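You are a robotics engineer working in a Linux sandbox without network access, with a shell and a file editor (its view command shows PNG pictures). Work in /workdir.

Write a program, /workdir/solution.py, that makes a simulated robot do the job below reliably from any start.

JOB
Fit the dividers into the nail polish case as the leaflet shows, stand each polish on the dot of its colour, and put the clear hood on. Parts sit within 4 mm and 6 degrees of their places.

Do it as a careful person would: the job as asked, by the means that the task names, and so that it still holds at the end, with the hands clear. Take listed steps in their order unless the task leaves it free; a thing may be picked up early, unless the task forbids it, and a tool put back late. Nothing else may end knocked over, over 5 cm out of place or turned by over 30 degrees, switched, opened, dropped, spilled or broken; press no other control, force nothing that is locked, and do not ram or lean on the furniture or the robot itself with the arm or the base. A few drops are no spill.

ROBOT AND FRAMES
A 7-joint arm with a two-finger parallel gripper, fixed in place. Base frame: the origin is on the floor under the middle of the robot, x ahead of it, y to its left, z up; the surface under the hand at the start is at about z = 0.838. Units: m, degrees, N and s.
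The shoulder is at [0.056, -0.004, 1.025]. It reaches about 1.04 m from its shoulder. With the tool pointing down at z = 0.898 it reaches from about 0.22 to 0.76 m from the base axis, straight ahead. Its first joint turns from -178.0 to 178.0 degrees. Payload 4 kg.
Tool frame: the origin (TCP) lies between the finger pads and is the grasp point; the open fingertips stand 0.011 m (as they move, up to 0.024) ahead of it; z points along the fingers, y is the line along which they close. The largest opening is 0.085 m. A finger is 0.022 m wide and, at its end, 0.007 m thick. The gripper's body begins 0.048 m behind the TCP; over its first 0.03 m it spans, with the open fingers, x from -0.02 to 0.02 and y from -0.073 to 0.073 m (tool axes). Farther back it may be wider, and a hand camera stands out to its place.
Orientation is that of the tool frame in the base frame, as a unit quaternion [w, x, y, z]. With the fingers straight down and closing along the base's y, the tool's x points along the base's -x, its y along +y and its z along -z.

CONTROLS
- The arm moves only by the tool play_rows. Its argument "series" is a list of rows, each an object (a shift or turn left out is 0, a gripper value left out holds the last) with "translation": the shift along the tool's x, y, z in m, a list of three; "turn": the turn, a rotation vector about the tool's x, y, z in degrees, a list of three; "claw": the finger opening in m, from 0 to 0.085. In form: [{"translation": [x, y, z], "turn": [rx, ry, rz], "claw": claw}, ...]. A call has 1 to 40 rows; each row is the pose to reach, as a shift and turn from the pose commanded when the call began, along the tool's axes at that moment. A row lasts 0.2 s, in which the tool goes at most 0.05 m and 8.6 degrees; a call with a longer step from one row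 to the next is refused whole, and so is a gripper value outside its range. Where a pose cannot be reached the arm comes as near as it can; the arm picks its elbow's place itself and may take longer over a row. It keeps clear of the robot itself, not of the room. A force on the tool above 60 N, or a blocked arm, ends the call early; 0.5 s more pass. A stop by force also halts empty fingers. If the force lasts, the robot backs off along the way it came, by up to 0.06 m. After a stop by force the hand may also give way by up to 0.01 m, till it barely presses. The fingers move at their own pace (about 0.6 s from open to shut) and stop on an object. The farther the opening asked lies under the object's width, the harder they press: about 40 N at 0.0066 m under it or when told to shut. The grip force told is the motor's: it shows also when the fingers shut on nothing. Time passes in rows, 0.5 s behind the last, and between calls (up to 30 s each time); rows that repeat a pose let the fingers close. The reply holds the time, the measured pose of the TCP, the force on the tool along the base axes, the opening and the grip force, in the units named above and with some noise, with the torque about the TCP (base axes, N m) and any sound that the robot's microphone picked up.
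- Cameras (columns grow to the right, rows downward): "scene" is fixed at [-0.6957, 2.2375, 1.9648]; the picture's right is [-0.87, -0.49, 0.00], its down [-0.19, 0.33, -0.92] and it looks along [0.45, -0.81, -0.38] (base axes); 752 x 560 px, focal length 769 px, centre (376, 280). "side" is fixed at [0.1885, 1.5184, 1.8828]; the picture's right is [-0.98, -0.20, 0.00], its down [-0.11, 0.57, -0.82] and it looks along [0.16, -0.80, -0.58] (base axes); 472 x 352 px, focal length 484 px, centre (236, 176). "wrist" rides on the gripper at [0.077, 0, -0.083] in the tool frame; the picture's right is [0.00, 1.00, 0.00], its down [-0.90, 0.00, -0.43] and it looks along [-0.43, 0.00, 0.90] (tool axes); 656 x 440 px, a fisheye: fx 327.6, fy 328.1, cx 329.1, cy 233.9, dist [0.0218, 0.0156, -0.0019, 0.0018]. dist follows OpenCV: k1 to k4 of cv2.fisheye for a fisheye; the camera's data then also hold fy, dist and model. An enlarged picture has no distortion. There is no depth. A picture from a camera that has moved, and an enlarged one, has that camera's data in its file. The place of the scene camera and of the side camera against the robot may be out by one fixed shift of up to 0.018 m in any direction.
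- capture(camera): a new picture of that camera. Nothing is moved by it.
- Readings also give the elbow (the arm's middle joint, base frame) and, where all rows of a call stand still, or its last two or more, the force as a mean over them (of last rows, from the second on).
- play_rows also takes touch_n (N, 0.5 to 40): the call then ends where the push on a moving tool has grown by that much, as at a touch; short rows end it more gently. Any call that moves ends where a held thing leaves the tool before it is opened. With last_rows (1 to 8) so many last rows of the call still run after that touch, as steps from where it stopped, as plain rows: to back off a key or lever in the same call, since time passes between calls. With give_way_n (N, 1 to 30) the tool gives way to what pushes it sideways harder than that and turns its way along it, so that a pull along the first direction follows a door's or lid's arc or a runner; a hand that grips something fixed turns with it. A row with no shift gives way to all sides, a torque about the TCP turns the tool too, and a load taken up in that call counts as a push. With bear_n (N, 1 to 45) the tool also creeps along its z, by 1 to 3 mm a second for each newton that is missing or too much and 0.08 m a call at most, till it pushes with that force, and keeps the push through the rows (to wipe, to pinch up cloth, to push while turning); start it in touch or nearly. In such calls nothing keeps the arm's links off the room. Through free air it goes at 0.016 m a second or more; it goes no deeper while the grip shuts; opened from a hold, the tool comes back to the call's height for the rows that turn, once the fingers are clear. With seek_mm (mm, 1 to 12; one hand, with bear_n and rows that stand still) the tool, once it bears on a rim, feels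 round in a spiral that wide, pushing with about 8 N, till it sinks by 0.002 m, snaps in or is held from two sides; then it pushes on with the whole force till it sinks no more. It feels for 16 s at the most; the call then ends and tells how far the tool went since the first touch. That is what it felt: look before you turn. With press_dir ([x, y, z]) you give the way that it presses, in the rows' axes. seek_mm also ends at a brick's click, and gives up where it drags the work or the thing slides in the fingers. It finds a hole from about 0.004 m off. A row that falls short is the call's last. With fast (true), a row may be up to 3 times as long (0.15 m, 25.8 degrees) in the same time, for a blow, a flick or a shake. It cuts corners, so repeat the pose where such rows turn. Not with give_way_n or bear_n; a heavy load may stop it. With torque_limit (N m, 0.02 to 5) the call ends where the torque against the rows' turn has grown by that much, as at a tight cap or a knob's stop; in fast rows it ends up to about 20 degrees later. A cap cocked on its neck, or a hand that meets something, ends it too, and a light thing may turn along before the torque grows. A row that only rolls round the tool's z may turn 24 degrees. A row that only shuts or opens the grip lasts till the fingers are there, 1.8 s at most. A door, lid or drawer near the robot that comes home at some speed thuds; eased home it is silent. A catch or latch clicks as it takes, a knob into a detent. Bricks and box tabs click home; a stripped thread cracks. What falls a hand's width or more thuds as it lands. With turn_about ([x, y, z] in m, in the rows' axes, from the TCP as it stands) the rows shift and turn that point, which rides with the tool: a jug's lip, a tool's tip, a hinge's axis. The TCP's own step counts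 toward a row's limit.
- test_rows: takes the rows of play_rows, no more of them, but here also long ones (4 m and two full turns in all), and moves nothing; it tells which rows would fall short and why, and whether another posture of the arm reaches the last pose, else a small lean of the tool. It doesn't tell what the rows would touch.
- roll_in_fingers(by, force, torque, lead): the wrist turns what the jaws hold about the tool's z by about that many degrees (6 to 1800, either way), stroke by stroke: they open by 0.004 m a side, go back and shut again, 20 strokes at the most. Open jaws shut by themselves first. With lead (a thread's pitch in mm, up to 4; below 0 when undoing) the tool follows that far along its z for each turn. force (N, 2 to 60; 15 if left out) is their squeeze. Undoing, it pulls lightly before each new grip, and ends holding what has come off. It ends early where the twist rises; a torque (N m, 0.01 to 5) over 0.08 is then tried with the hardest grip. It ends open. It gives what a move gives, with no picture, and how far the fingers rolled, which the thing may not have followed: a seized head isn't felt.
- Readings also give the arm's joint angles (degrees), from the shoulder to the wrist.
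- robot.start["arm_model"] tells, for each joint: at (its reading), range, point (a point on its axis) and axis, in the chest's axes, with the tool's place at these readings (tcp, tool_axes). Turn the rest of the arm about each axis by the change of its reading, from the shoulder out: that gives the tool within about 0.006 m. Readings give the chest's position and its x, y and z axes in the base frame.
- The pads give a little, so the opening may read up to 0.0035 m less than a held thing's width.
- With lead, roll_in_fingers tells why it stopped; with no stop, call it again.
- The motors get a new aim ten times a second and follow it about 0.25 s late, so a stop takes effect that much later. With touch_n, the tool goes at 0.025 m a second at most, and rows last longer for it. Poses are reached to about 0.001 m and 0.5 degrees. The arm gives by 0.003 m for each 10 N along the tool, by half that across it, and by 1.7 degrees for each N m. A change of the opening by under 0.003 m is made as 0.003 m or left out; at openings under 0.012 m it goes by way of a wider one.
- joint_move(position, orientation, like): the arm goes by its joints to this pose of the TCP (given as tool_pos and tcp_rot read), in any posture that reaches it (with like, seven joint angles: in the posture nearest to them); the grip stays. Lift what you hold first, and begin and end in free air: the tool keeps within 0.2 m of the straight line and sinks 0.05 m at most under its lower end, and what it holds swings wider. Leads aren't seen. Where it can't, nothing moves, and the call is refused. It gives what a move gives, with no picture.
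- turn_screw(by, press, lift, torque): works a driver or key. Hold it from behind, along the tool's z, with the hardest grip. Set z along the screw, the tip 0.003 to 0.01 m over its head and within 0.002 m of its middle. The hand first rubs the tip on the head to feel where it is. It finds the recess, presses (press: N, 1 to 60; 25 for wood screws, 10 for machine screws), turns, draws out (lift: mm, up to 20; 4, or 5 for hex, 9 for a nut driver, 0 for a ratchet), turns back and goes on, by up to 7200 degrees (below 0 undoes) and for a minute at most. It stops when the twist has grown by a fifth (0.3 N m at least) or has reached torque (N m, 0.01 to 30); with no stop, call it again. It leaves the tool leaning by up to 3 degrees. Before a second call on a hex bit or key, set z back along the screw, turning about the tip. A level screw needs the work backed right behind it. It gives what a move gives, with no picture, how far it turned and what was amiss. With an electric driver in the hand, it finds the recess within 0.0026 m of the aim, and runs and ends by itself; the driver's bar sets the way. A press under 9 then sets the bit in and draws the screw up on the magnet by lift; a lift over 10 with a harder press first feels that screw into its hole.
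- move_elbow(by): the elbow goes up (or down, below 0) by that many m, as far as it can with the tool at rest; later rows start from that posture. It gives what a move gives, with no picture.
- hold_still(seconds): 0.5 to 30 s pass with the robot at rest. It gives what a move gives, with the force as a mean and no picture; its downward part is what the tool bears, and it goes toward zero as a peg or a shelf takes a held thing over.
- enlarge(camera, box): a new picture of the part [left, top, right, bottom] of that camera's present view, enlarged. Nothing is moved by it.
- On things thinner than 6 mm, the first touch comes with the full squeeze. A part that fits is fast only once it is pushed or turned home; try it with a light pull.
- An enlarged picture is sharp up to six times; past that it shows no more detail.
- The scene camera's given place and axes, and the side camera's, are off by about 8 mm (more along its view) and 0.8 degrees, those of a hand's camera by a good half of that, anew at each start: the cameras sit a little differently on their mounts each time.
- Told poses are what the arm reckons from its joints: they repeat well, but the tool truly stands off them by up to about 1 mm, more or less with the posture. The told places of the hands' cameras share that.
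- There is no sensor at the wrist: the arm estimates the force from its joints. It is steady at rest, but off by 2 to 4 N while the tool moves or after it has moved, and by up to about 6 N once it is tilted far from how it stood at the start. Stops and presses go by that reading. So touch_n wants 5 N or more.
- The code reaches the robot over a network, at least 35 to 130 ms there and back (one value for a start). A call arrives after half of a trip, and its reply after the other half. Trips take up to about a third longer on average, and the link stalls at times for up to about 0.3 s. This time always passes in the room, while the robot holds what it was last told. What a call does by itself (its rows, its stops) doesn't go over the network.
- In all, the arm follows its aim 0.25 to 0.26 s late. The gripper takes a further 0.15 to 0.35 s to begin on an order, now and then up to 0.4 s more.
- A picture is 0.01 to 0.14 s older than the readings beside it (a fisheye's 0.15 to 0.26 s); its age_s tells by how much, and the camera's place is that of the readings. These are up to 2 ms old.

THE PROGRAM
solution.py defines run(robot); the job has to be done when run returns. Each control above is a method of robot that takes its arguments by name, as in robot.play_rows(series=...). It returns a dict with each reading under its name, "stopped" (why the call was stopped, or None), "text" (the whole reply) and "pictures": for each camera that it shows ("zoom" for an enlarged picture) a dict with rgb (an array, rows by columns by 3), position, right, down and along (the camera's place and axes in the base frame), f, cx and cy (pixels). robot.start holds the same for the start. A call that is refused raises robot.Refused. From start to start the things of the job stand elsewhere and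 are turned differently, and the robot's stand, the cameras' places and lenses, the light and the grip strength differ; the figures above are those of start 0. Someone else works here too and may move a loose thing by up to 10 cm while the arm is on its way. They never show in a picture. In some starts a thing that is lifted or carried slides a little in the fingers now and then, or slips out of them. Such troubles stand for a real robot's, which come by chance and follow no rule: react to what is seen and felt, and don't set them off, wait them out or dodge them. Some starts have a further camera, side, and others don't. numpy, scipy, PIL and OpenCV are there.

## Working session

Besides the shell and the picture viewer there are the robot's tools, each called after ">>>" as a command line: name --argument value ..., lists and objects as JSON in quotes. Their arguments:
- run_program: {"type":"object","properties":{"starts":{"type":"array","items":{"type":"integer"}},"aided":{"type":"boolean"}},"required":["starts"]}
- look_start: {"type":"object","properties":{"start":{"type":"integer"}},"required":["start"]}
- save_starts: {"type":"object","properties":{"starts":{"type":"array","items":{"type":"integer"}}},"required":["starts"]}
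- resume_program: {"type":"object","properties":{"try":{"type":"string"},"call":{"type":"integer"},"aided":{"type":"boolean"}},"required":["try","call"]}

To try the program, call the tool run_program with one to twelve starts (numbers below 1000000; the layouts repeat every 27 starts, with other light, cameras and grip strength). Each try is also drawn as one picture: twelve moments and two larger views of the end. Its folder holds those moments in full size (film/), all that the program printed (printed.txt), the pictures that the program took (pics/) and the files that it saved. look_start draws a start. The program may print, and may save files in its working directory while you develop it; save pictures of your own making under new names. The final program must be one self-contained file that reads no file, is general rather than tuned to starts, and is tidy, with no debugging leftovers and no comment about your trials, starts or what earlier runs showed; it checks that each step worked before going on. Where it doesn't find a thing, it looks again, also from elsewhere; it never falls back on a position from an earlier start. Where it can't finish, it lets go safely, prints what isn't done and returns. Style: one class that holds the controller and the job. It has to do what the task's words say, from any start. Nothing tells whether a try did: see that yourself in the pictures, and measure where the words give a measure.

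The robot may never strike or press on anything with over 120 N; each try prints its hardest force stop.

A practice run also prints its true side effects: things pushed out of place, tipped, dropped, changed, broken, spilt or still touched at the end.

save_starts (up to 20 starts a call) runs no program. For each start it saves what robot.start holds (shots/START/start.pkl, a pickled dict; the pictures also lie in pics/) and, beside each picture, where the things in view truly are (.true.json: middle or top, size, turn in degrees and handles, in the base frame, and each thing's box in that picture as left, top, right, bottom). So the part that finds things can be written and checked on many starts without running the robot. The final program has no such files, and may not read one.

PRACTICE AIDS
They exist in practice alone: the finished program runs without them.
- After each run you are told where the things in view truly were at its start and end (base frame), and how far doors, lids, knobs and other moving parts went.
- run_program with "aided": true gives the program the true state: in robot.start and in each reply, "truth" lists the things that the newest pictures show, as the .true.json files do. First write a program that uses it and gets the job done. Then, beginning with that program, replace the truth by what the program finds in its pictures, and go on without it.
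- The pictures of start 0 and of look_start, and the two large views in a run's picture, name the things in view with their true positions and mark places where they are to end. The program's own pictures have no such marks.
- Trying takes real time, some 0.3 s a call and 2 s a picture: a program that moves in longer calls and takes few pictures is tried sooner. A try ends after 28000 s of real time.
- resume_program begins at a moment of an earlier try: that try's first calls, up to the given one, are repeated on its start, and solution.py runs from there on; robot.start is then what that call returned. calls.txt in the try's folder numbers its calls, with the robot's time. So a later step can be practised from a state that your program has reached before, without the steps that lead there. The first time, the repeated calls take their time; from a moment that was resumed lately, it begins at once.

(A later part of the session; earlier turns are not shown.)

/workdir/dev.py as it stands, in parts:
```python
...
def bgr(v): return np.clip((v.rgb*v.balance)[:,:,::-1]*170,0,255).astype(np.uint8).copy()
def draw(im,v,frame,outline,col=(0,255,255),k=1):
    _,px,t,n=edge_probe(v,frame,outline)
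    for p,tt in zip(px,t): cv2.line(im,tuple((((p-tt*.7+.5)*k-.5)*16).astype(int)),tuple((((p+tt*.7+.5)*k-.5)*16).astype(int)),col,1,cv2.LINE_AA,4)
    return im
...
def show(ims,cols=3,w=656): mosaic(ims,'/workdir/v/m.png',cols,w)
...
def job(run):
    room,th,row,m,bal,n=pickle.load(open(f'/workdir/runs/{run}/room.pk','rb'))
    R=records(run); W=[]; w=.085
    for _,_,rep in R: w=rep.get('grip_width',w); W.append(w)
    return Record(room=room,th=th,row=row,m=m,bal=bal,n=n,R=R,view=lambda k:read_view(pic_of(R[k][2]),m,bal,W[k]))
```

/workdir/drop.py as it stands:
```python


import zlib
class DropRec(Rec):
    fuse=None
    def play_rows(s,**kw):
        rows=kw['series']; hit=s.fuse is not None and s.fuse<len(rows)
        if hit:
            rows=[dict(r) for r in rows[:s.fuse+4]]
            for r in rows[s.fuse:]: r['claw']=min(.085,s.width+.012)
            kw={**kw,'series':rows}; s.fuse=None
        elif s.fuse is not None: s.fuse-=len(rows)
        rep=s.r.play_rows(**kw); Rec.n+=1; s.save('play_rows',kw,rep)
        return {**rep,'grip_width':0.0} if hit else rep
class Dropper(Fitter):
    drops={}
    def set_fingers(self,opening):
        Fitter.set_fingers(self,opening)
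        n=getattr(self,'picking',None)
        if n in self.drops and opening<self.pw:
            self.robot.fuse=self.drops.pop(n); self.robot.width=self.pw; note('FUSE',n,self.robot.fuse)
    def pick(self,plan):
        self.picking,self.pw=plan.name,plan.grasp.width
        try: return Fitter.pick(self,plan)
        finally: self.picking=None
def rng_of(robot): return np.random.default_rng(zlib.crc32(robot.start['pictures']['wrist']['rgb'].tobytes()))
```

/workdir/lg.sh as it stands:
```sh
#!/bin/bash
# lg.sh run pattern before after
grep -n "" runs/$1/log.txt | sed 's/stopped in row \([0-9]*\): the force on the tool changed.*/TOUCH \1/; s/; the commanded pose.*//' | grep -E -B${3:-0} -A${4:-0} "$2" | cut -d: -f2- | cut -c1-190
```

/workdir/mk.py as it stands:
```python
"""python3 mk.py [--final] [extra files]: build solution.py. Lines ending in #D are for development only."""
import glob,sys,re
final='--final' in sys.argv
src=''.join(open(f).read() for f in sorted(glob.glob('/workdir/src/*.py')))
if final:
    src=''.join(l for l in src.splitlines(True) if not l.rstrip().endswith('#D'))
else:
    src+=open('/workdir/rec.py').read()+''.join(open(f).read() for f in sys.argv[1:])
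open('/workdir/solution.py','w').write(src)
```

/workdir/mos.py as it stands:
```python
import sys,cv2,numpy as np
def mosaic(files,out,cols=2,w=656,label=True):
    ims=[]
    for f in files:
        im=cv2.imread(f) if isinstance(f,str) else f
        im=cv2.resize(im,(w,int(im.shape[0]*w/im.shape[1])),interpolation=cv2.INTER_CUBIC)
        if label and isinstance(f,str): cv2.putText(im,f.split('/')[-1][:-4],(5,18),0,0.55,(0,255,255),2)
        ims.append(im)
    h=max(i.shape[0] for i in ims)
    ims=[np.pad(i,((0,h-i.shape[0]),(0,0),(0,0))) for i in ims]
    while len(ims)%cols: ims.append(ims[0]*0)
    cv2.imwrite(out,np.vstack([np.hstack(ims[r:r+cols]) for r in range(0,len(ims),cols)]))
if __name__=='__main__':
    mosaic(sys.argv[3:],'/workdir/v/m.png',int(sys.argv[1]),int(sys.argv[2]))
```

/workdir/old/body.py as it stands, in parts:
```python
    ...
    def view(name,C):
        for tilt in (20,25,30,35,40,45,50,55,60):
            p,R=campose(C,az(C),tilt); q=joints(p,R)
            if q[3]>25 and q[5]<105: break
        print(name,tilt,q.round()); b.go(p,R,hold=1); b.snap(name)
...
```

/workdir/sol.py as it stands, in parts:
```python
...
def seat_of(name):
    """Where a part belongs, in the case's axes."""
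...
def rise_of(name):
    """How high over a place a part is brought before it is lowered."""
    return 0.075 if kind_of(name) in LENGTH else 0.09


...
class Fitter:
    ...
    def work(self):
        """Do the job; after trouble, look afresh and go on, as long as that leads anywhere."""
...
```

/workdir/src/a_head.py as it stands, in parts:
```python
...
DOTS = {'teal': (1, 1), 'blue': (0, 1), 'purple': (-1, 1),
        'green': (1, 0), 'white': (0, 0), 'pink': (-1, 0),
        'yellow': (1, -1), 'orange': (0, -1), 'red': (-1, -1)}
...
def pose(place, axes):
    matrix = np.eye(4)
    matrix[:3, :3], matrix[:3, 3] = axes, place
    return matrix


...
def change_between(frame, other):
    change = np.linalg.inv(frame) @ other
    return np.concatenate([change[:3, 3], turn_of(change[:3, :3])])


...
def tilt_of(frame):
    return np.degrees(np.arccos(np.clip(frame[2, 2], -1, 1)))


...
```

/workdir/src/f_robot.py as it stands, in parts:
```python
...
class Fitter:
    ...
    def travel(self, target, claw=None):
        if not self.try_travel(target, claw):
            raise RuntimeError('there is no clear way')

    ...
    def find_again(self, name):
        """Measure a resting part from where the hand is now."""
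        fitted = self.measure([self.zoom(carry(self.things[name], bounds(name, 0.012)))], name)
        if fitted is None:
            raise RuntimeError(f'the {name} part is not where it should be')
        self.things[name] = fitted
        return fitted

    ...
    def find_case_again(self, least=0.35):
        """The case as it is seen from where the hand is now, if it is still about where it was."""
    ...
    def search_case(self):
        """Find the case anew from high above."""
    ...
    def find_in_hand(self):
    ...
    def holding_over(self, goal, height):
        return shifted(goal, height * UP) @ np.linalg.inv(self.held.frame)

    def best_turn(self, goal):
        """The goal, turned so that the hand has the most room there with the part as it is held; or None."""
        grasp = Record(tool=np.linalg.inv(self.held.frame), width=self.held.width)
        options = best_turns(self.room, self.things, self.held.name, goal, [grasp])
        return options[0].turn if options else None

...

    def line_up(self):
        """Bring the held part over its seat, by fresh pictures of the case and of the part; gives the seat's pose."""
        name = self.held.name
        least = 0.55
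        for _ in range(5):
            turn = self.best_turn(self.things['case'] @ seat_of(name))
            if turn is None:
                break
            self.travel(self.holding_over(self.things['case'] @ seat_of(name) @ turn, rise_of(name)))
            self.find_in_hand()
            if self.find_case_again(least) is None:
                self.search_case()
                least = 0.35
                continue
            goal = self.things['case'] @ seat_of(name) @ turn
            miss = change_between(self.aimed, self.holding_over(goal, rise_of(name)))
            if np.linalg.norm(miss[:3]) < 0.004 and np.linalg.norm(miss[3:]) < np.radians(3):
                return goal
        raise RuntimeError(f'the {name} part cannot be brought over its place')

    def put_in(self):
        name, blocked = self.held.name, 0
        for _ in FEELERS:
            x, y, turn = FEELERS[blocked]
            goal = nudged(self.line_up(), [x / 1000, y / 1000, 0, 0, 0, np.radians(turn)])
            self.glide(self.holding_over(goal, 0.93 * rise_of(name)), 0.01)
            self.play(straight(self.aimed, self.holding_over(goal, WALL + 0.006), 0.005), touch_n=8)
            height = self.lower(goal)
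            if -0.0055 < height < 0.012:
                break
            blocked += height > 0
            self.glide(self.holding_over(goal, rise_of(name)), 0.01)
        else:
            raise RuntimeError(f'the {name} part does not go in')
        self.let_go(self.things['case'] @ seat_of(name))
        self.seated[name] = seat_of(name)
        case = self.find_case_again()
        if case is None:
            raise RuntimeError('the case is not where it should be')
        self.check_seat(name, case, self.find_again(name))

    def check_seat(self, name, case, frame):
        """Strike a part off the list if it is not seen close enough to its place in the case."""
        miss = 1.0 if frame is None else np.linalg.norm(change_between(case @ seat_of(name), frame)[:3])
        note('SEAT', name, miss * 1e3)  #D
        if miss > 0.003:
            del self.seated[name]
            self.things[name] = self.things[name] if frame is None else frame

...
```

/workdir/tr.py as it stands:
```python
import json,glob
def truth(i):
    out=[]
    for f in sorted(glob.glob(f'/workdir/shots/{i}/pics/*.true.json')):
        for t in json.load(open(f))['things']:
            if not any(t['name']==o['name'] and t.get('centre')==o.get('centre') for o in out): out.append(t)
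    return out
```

```bash
cd /workdir; python3 fin.py 020_start{105,112,98,114,115,96,100}; ./lg.sh 020_start99 'PLAN teal' 1 30 | head -90
```

```text
020_start105 worst 1.8 calls 454 t 939 []
020_start112 worst 2.1 calls 358 t 735 []
020_start98 worst 2.4 calls 387 t 790 ['blue [ 1.  -2.2  0. ] a0']
020_start114 worst 1.7 calls 382 t 766 []
020_start115 worst 1.2 calls 350 t 689 []
020_start96 worst 2.0 calls 338 t 687 []
020_start100 worst 1.8 calls 377 t 757 []
[151] SEAT brown 2 0.4207
[151] PLAN teal seat m18.1 e1.44 w16 lean 22>70 q7 110>-139 [0.   0.   0.09]
[151]   route 1.0 32
[152]    play 24 [456.8  58.2 961.9] err [-0.7 -0.1  0.8] 0.4 F [1.6, 0.0, -1.2] w 0.056 0.1 q [ 14   9  -6 117  22  41 107]  
[153]    play 9 [419.3  99.2 961.1] err [-0.5 -0.3  0.5] 0.2 F [1.2, -1.1, -1.1] w 0.056 0.0 q [ 18   7 -14 122  30  43 130]  
[154] again teal 0.7121 0.8095 d[ 0.7 -0.  -6. ] r[ 0.  -0.6 -0. ] [490.2  96.6 852.7] yaw 90.5 tilt [  0.5 -57.3]
[155]    play 3 [425.3  99.2 943.2] err [-1.1 -0.3  0. ] 0.1 F [1.0, -0.9, -0.8] w 0.03 0.1 q [ 18   9 -13 123  33  40 127]  
[156]    play 16 [425.3  99.2 871.2] err [-0.8 -0.3  0.3] 0.1 F [0.1, -1.0, -0.3] w 0.03 0.0 q [ 26  18  -4 130  48  27 110]  
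[157]    play 3 [425.1  99.1 871.3] err [-0.6 -0.3  0.3] 0.1 F [0.5, -1.2, 0.2] w 0.0164 31.8 q [ 26  18  -4 130  48  27 110]  
[158]    play 6 [425.   99.1 891.4] err [-0.5 -0.2  0.3] 0.1 F [1.2, 0.1, -2.4] w 0.0164 32.7 q [ 24  16  -7 128  43  30 116]  
[159]    play 6 [425.3  99.2 961.2] err [ 0.2 -0.6  0.6] 0.1 F [1.4, 1.0, -3.5] w 0.0164 31.1 q [ 19   7 -12 121  30  43 131]  
[159]   route 1.0 43
[160]    play 25 [546.8 -71.4 988.8] err [0.5 0.3 0.1] 0.4 F [0.4, 1.4, -2.2] w 0.0164 31.9 q [ 38  33  26  99  44  62 -21]  
[161]    play 19 [ 577.9 -218.  1005.7] err [ 0.1 -0.5  0. ] 0.3 F [2.3, -0.7, -2.5] w 0.0164 31.8 q [  35   60   58   80   25   65 -105]  
[162] in hand teal 0.6945 d[ 1.3  0.  -0.4] r[-0.  -0.2 -0. ] [ 574.8 -237.1  941.3] yaw -98.5 tilt [0.3 0.3]
[163] case again 0.1134 d[-0.  -0.3 -0. ] r[-0.   0.  -0.1] [ 542.1 -185.3  850. ] yaw -98.6 tilt [0. 0.]
[163]   route 1.0 18
[164]    play 19 [ 402.8 -166.2 1165.7] err [0.8 0.5 0. ] 0.1 F [0.8, 0.0, -2.8] w 0.0164 31.6 q [ 29 -10  45  94  11  73 -10]  
[165]    straighten [-21.  -6.   4.  93.   1.  72.  -1.]
[166] search case 0.9777 [ 543.8 -185.7  850. ] yaw -98.8 tilt [-0. -0.]
[167] case again 0.8249 d[-0.1 -1.2  0. ] r[0.  0.  0.2] [ 542.6 -185.5  850. ] yaw -98.6 tilt [-0. -0.]
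[167]   route 1.0 18
[168]    play 19 [ 578.2 -218.1 1004.3] err [-0.6  0.5 -1.3] 0.3 F [2.8, -0.3, -1.5] w 0.0164 32.4 q [  12   49   10   79   59   85 -127]  
[169] in hand teal 0.727 d[-0.1  0.   0. ] r[-0.  -0.1  0. ] [ 574.5 -236.1  938.4] yaw -98.7 tilt [0.3 0.2]
[170] case again 0.0056 d[ 0.1 -0.6  0. ] r[ 0.  -0.  -0.2] [ 542.  -185.5  850. ] yaw -98.9 tilt [-0. -0.]
[170]   route 1.0 18
[171]    play 19 [ 403.  -166.3 1165.7] err [0.1 0.1 0.5] 0.3 F [1.3, -1.3, -1.3] w 0.0164 31.4 q [-22  -5   4  93   0  73   0]  
[172] search case 0.9585 [ 543.8 -185.7  850. ] yaw -98.8 tilt [-0. -0.]
[173] case again 0.827 d[-0.1 -1.1  0. ] r[0.  0.  0.2] [ 542.8 -185.4  850. ] yaw -98.6 tilt [ 0. -0.]
[173]   route 1.0 18
[174]    play 19 [ 578.3 -218.  1004.5] err [-0.4  0.4  0. ] 0.3 F [1.5, -0.9, -1.0] w 0.0164 31.7 q [  16   49   16   79   56   82 -126]  
[175] in hand teal 0.7157 d[ 0.3  0.  -0. ] r[-0.   0.2  0. ] [ 574.7 -236.9  940.4] yaw -98.5 tilt [-0.3  0.2]
--
[251] candidate red 0.372 [683.   60.6 844.4] yaw -0.0 tilt [ 0. -0.]
[251] PLAN teal seat m18.1 e1.44 w16 lean 22>70 q7 111>-139 [0.   0.   0.09]
[251]   route 1.0 30
[252]    play 24 [447.8  97.1 988.7] err [-0.4  0.2  1. ] 0.3 F [0.8, 0.5, -1.3] w 0.0564 0.0 q [ -4   9 -34 114  29  48 108]  
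[253]    play 7 [423.3  99.5 961.1] err [ 0.  -0.3 -0. ] 0.3 F [1.8, -0.1, -1.3] w 0.0564 0.1 q [ -4  10 -38 121  36  45 126]  
[254] again teal 0.6648 0.8089 d[-1.   0.  -6.1] r[ 0.   0.8 -0. ] [494.3  96.2 852.7] yaw 89.9 tilt [ -0.1 -57.3]
[255]    play 3 [429.5  99.5 943.2] err [-0.6  0.2 -0.7] 0.1 F [1.8, 0.9, 1.1] w 0.0304 0.1 q [ -1  13 -36 122  40  43 120]  
[256]    play 16 [429.5  99.5 871.2] err [0.6 0.1 0. ] 0.1 F [0.2, 1.3, -0.1] w 0.0304 0.0 q [  5  22 -30 128  59  35  99]  
[257]    play 3 [429.6  99.6 871.2] err [0.4 0.  0. ] 0.1 F [0.3, 1.1, 0.0] w 0.0164 28.2 q [  5  22 -30 128  59  35  99]  
[258]    play 6 [429.7  99.6 891.2] err [-0.3 -0.1  0.1] 0.1 F [1.9, 1.0, -3.2] w 0.0164 28.9 q [  3  19 -33 126  53  38 105]  
[259]    play 6 [429.5  99.5 961.2] err [-0.5  0.5  0.1] 0.1 F [0.9, -0.7, -2.2] w 0.0164 28.7 q [ -5  11 -40 119  37  46 124]  
[259]   route 1.0 43
[260]    play 25 [548.5 -71.8 987.8] err [ 0.  -0.9  0.1] 0.3 F [0.7, 0.2, -1.7] w 0.0164 28.2 q [ 21  32   1  98  55  71 -30]  
[261]    play 19 [ 578.2 -218.4 1004.3] err [-0.8 -0.4  0.4] 0.1 F [2.7, 1.0, -3.0] w 0.0164 28.6 q [  22   51   28   80   49   76 -122]  
[262] in hand teal 0.6183 d[ 1.1  0.1 -0.3] r[-0.   0.1  0. ] [ 574.4 -237.5  941.6] yaw -98.7 tilt [-0.1  0.1]
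[263] case again 0.2012 d[0.5 0.  0. ] r[ 0.  -0.  -0.1] [ 542.6 -186.   850. ] yaw -98.7 tilt [-0. -0.]
[263]   route 1.0 18
[264]    play 19 [ 403.1 -166.3 1165.7] err [-0.7  0.4  0.2] 0.3 F [1.1, -0.4, -1.7] w 0.0164 28.9 q [-3 -6 20 94  3 72 -3]  
[265] search case 0.9617 [ 543.7 -185.4  850. ] yaw -98.8 tilt [-0. -0.]
[266] case again 0.8302 d[ 0.  -1.1  0. ] r[0.  0.  0.2] [ 542.6 -185.3  850. ] yaw -98.6 tilt [-0. -0.]
[266]   route 1.0 18
[267]    play 19 [ 578.1 -218.2 1003.2] err [-0.6 -0.4 -0.2] 0.3 F [2.3, 1.1, -1.1] w 0.0164 28.8 q [  21   50   25   80   51   78 -123]  
[268] in hand teal 0.6658 d[ 0.1  0.1 -0.1] r[-0.   0.1  0. ] [ 574.7 -237.5  940. ] yaw -98.6 tilt [-0.3 -0.1]
[269] case again 0.1112 d[0.3 0.1 0. ] r[ 0.  -0.  -0.1] [ 542.7 -185.6  850. ] yaw -98.7 tilt [-0. -0.]
[269]   route 1.0 18
[270]    play 19 [ 403.  -166.1 1165.7] err [-0.4 -0.1  0.7] 0.2 F [1.6, -0.7, 0.2] w 0.0164 28.8 q [-6 -6 18 93  2 72 -2]  
[271] search case 0.969 [ 543.4 -185.6  850. ] yaw -98.8 tilt [-0. -0.]
[272] case again 0.8339 d[-0.1 -1.   0. ] r[0.  0.  0.2] [ 542.4 -185.4  850. ] yaw -98.6 tilt [ 0. -0.]
[272]   route 1.0 18
[273]    play 19 [ 578.1 -218.3 1003.1] err [-0.2 -0.1 -0.5] 0.4 F [1.9, -0.4, -1.9] w 0.0164 29.0 q [  20   50   24   79   52   78 -123]  
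[274] in hand teal 0.7953 d[-0.2  0.1  0. ] r[-0.  -0.4 -0. ] [ 574.5 -236.7  939.3] yaw -98.7 tilt [0.2 0.2]
[275] case again 0.1 d[ 0.5 -0.4  0. ] r[ 0.  -0.  -0.3] [ 541.9 -185.8  850. ] yaw -98.9 tilt [ 0. -0.]
--
[350] candidate red 0.3619 [683.2  60.7 843.9] yaw -0.0 tilt [ 0. -0.]
[350] PLAN teal seat m18.2 e1.44 w16 lean 22>70 q7 111>-139 [0.   0.   0.09]
[350]   route 1.0 30
[351]    play 24 [450.2  97.6 988.8] err [0.5 0.4 0.2] 0.1 F [0.6, 0.7, -0.2] w 0.056 0.0 q [ -4   9 -34 114  30  48 108]  
[352]    play 7 [426.1 100.1 961.1] err [0.2 0.1 0.7] 0.5 F [0.8, -1.4, -2.0] w 0.056 0.0 q [ -4  10 -38 120  36  45 125]  
[353] again teal 0.6898 0.8095 d[ 0.7  0.  -6. ] r[ 0.  -0.6 -0. ] [496.9  97.8 852.7] yaw 90.8 tilt [  0.8 -57.3]
[354]    play 3 [432.  100.1 943.2] err [ 0.7 -0.  -0.2] 0.2 F [0.3, 0.7, 0.4] w 0.03 0.0 q [ -4  13 -39 121  41  44 120]  
[355]    play 16 [432.  100.1 871.2] err [ 0.6 -0.2  0.3] 0.2 F [1.2, -0.3, 0.1] w 0.03 0.0 q [  5  22 -31 128  60  35  99]  
[356]    play 3 [432.2 100.1 871.3] err [ 0.3 -0.2  0.1] 0.2 F [1.3, -0.3, 0.1] w 0.0164 32.8 q [  5  22 -31 128  60  35  99]  
[357]    play 6 [432.3 100.  891.3] err [ 0.4  0.4 -0.2] 0.1 F [1.5, 0.1, -2.3] w 0.0164 32.9 q [  2  20 -33 126  54  37 105]  
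[358]    play 6 [432.  100.1 961.2] err [ 0.3 -0.1 -0.4] 0.4 F [0.4, 0.2, -2.8] w 0.0164 32.5 q [ -5  11 -40 119  38  46 124]  
[358]   route 1.0 43
[359]    play 25 [549.4 -72.3 987.8] err [0.5 0.6 0.2] 0.6 F [2.3, 1.1, -1.9] w 0.0164 32.3 q [ 21  32   1  98  55  71 -29]  
[360]    play 19 [ 578.  -218.5 1004.3] err [ 0.5  0.4 -0.1] 0.2 F [2.3, 0.4, -1.7] w 0.0164 32.2 q [  22   51   28   80   49   76 -121]  
[361] in hand teal 0.7259 d[ 0.4  0.  -0.1] r[ 0.  -0.1  0. ] [ 575.6 -236.8  940.3] yaw -98.4 tilt [-0.   0.1]
[362] case again 0.1016 d[ 0.3 -0.3  0. ] r[ 0.  -0.  -0.2] [ 542.1 -185.9  850. ] yaw -98.8 tilt [-0. -0.]
[362]   route 1.0 18
[363]    play 19 [ 402.9 -166.5 1165.7] err [ 1.   0.2 -0.2] 0.4 F [2.0, -1.6, -1.5] w 0.0164 32.5 q [-3 -6 20 93  3 72 -3]  
[364] search case 0.9506 [ 543.5 -185.3  850. ] yaw -98.8 tilt [-0. -0.]
[365] case again 0.8119 d[-0.2 -1.1  0. ] r[0.  0.  0.2] [ 542.5 -184.9  850. ] yaw -98.6 tilt [ 0. -0.]
[365]   route 1.0 18
[366]    play 19 [ 578.  -217.7 1003.9] err [ 0.4  0.3 -0.3] 0.2 F [1.0, 0.5, -0.8] w 0.0164 32.9 q [  21   50   26   80   50   77 -122]  
[367] in hand teal 0.7099 d[ 0.1  0.  -0. ] r[-0.  -0.1  0. ] [ 575.5 -236.   939.8] yaw -98.4 tilt [0.1 0.1]
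[368] case again 0.1945 d[-0.1  0.1 -0. ] r[-0.   0.   0.1] [ 542.6 -184.8  850. ] yaw -98.5 tilt [ 0. -0.]
```

```bash
cd /workdir && cat > t40.py <<'E'
from dev import *
J=job('020_start99'); ims=[]
for k in (162,163,170):
    v=J.view(k); im=bgr(v); draw(im,v,J.th['case'],case_outline); im[v.clear<.5]//=2; ims.append(im)
show(ims,3,500)
E
python3 t40.py
```

```text
(no output)
```

View /workdir/v/m.png

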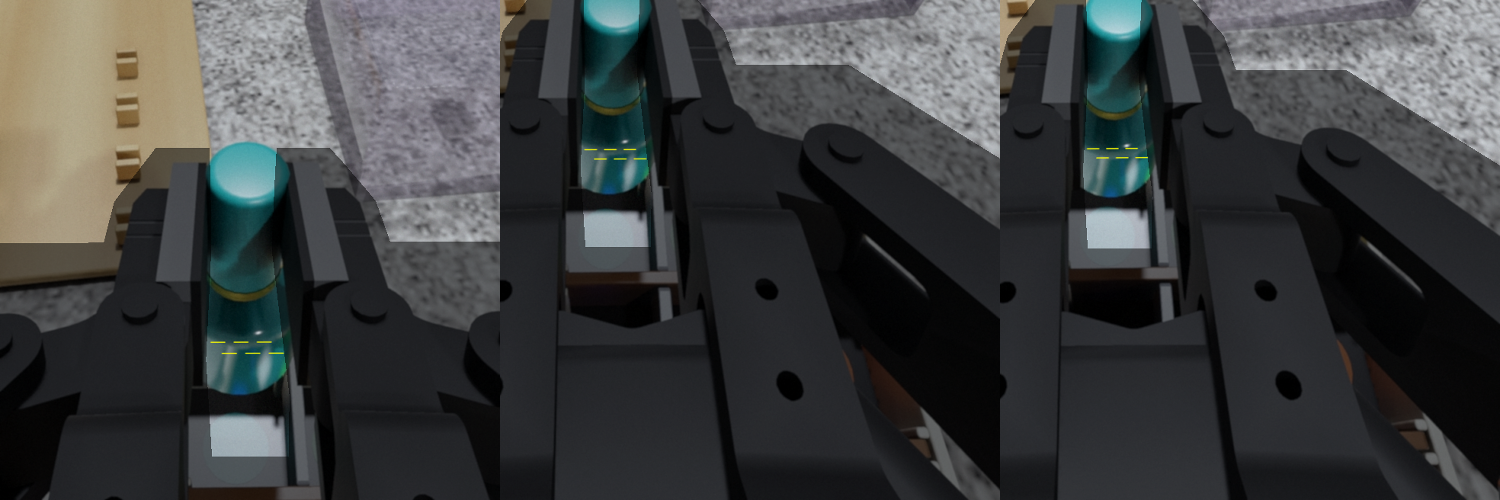

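```bash
cd /workdir && python3 - <<'E'
import re
s=open('src/f_robot.py').read()
old=s[s.index("    def line_up(self):"):s.index("    def put_in(self):")]
new='''    def line_up(self):
        """Bring the held part over its seat, by fresh pictures of the case and of the part; gives the seat's pose."""
        name, searched = self.held.name, False
        for _ in range(5):
            turn = self.best_turn(self.things['case'] @ seat_of(name))
            if turn is None:
                break
            self.travel(self.holding_over(self.things['case'] @ seat_of(name) @ turn, rise_of(name)))
            self.find_in_hand()
            hand_hides_case = searched and tilt_of(self.tool) < 145
            if not hand_hides_case and self.find_case_again(0.35 if searched else 0.55) is None:
                self.search_case()
                searched = True
                continue
            goal = self.things['case'] @ seat_of(name) @ turn
            miss = change_between(self.aimed, self.holding_over(goal, rise_of(name)))
            if np.linalg.norm(miss[:3]) < 0.004 and np.linalg.norm(miss[3:]) < np.radians(3):
                return goal
        raise RuntimeError(f'the {name} part cannot be brought over its place')

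'''
s=s.replace(old,new)
s=s.replace('''        if case is None:
            raise RuntimeError('the case is not where it should be')
        self.check_seat(name, case, self.find_again(name))''','''        if case is None:
            self.search_case()
            case = self.things['case']
        self.check_seat(name, case, self.find_again(name))''')
open('src/f_robot.py','w').write(s)
E
cat > t41.py <<'E'
from dev import *
ims=[]
for s in (81,82,84,86,87,88):
    J=job(f'019_start{s}'); L=open(f'runs/019_start{s}/log.txt').read().splitlines()
    for l in L:
        if 'INSPECT' in l:
            n=int(l[1:l.index(']')]); print(s,l[:400])
            ks=[k for k in range(n+1,len(J.R)) if J.R[k][0]=='enlarge'][:3]
            ims+=[bgr(J.view(k)) for k in ks]
show(ims,6,330)
E
python3 t41.py
```

```text
81 [123] INSPECT {'name': 'long grey divider', 'centre': [0.558, -0.233, 0.87], 'size': [0.133, 0.004, 0.034], 'yaw': -8.0, 'tilt': 7, 'foot_top_z': [0.846, 0.895]}
82 [172] INSPECT {'name': 'long grey divider', 'centre': [0.531, 0.285, 0.86], 'size': [0.133, 0.004, 0.034], 'yaw': 48.0, 'tilt': 90, 'foot_top_z': [0.858, 0.862]}
82 [178] INSPECT {'name': 'short brown divider', 'centre': [0.469, 0.338, 0.853], 'size': [0.115, 0.004, 0.034], 'yaw': 54.0, 'tilt': 32, 'foot_top_z': [0.838, 0.869]}
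84 [132] INSPECT {'name': 'long grey divider', 'centre': [0.416, 0.342, 0.84], 'size': [0.133, 0.004, 0.034], 'yaw': 50.0, 'tilt': 90, 'foot_top_z': [0.838, 0.842]}
86 [185] INSPECT {'name': 'long grey divider', 'centre': [0.526, 0.038, 0.87], 'size': [0.133, 0.004, 0.034], 'yaw': 69.0, 'tilt': 91, 'foot_top_z': [0.85, 0.891]}
87 [135] INSPECT {'name': 'short brown divider', 'centre': [0.61, 0.223, 0.87], 'size': [0.115, 0.004, 0.034], 'yaw': 48.0, 'tilt': 31, 'foot_top_z': [0.855, 0.886]}
88 [140] INSPECT {'name': 'short brown divider', 'centre': [0.501, -0.17, 0.865], 'size': [0.115, 0.004, 0.034], 'yaw': 3.0, 'tilt': 10, 'foot_top_z': [0.838, 0.892]}
```

View /workdir/v/m.png

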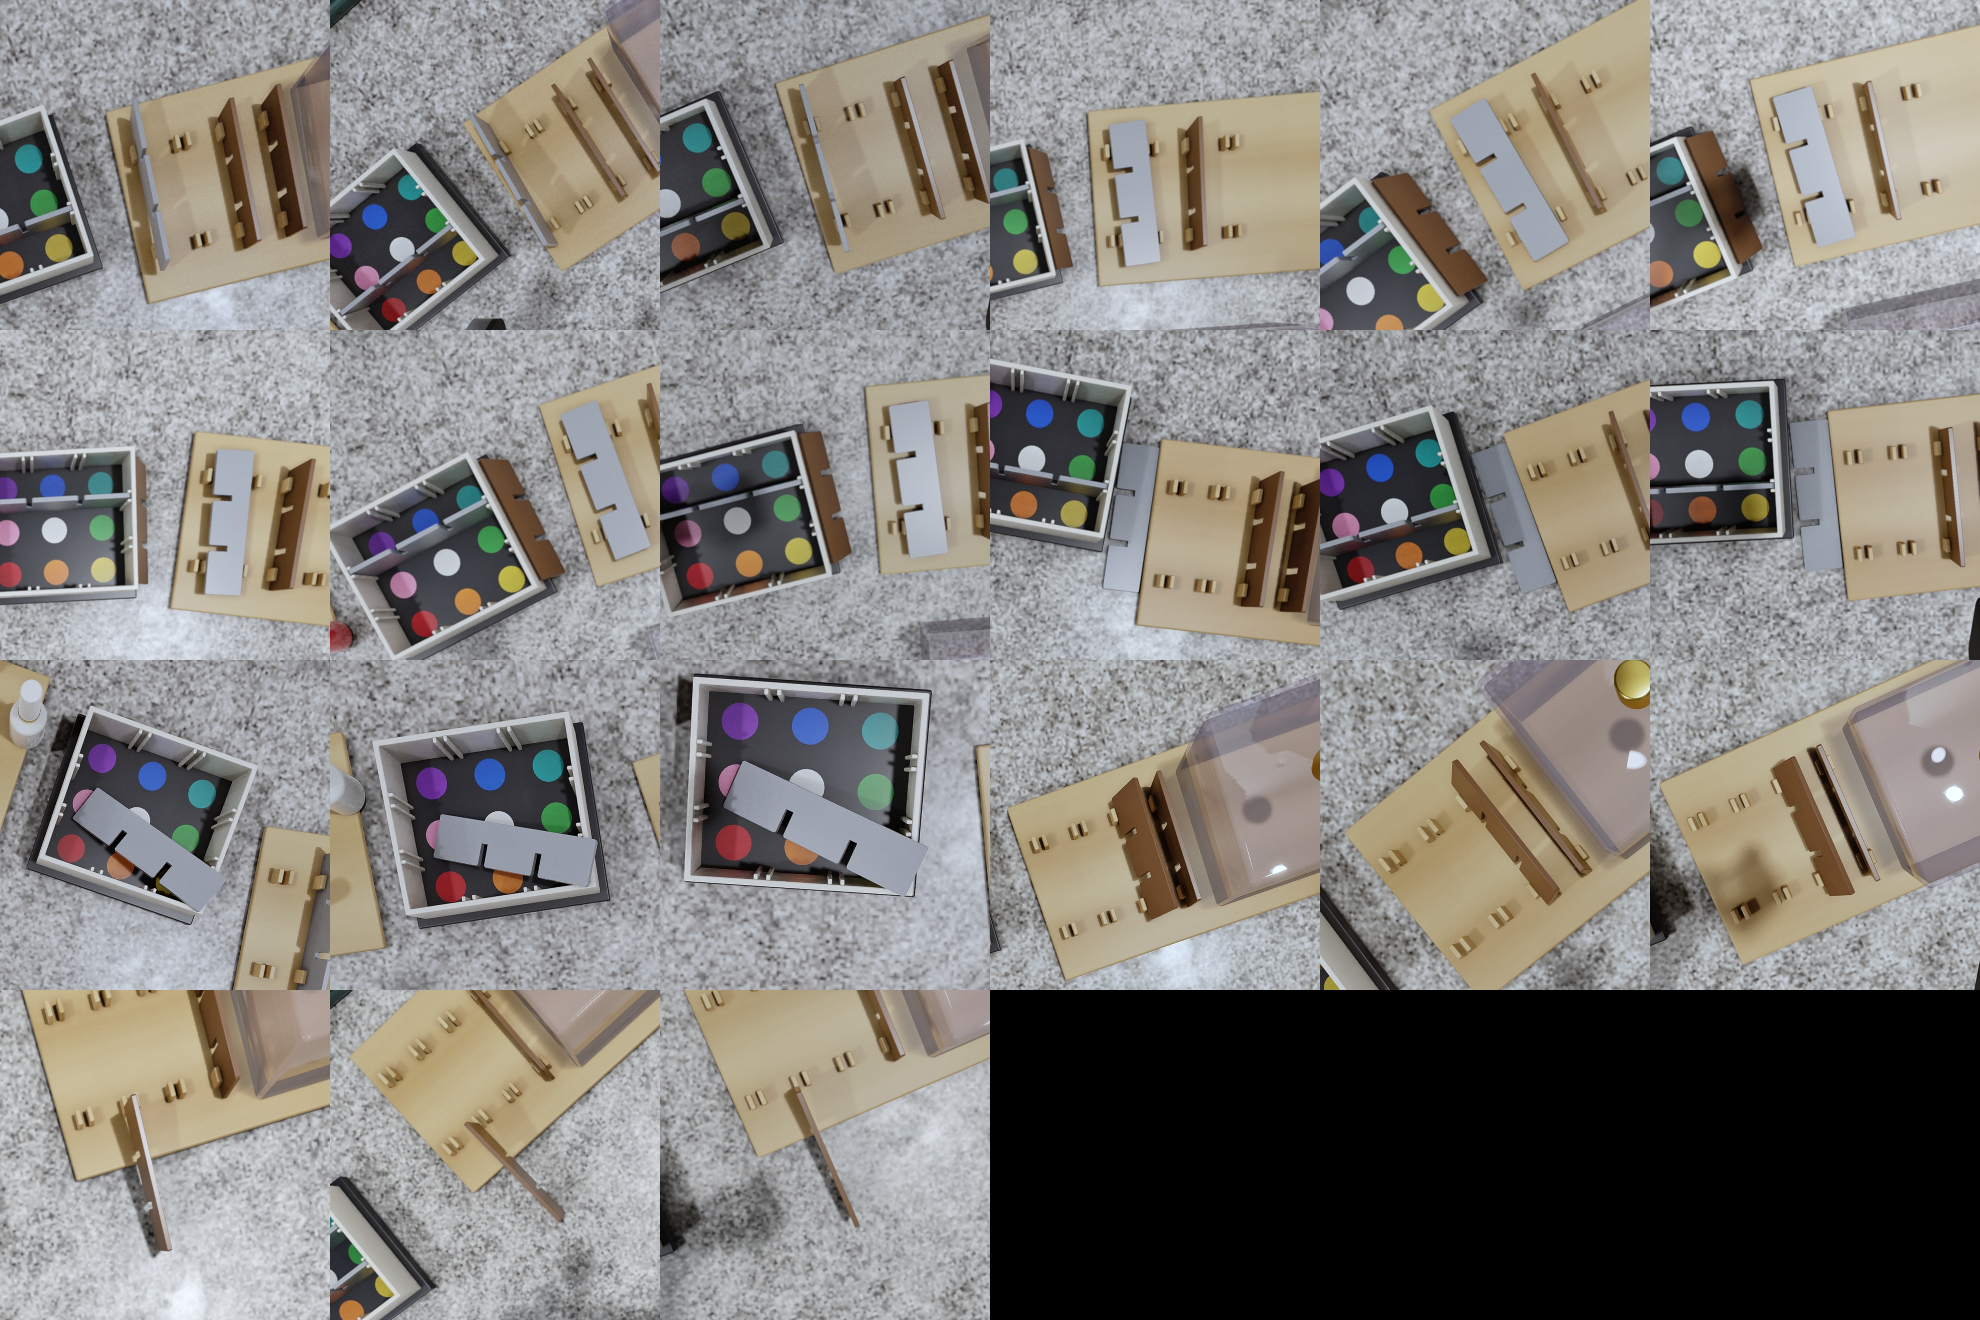

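```bash
cd /workdir && cat > x2.py <<'E'
def run(robot):
    np.set_printoptions(suppress=True,linewidth=200)
    rng=rng_of(robot); F=Dropper(DropRec(robot))
    names=list(rng.choice(list(DOTS),3,replace=False))
    F.drops={str(n):int(rng.integers(6,34)) for n in names}; F.drops['hood']=int(rng.integers(6,30))
    F.work()
E
python3 mk.py drop.py x2.py
```

```text
(no output)
```

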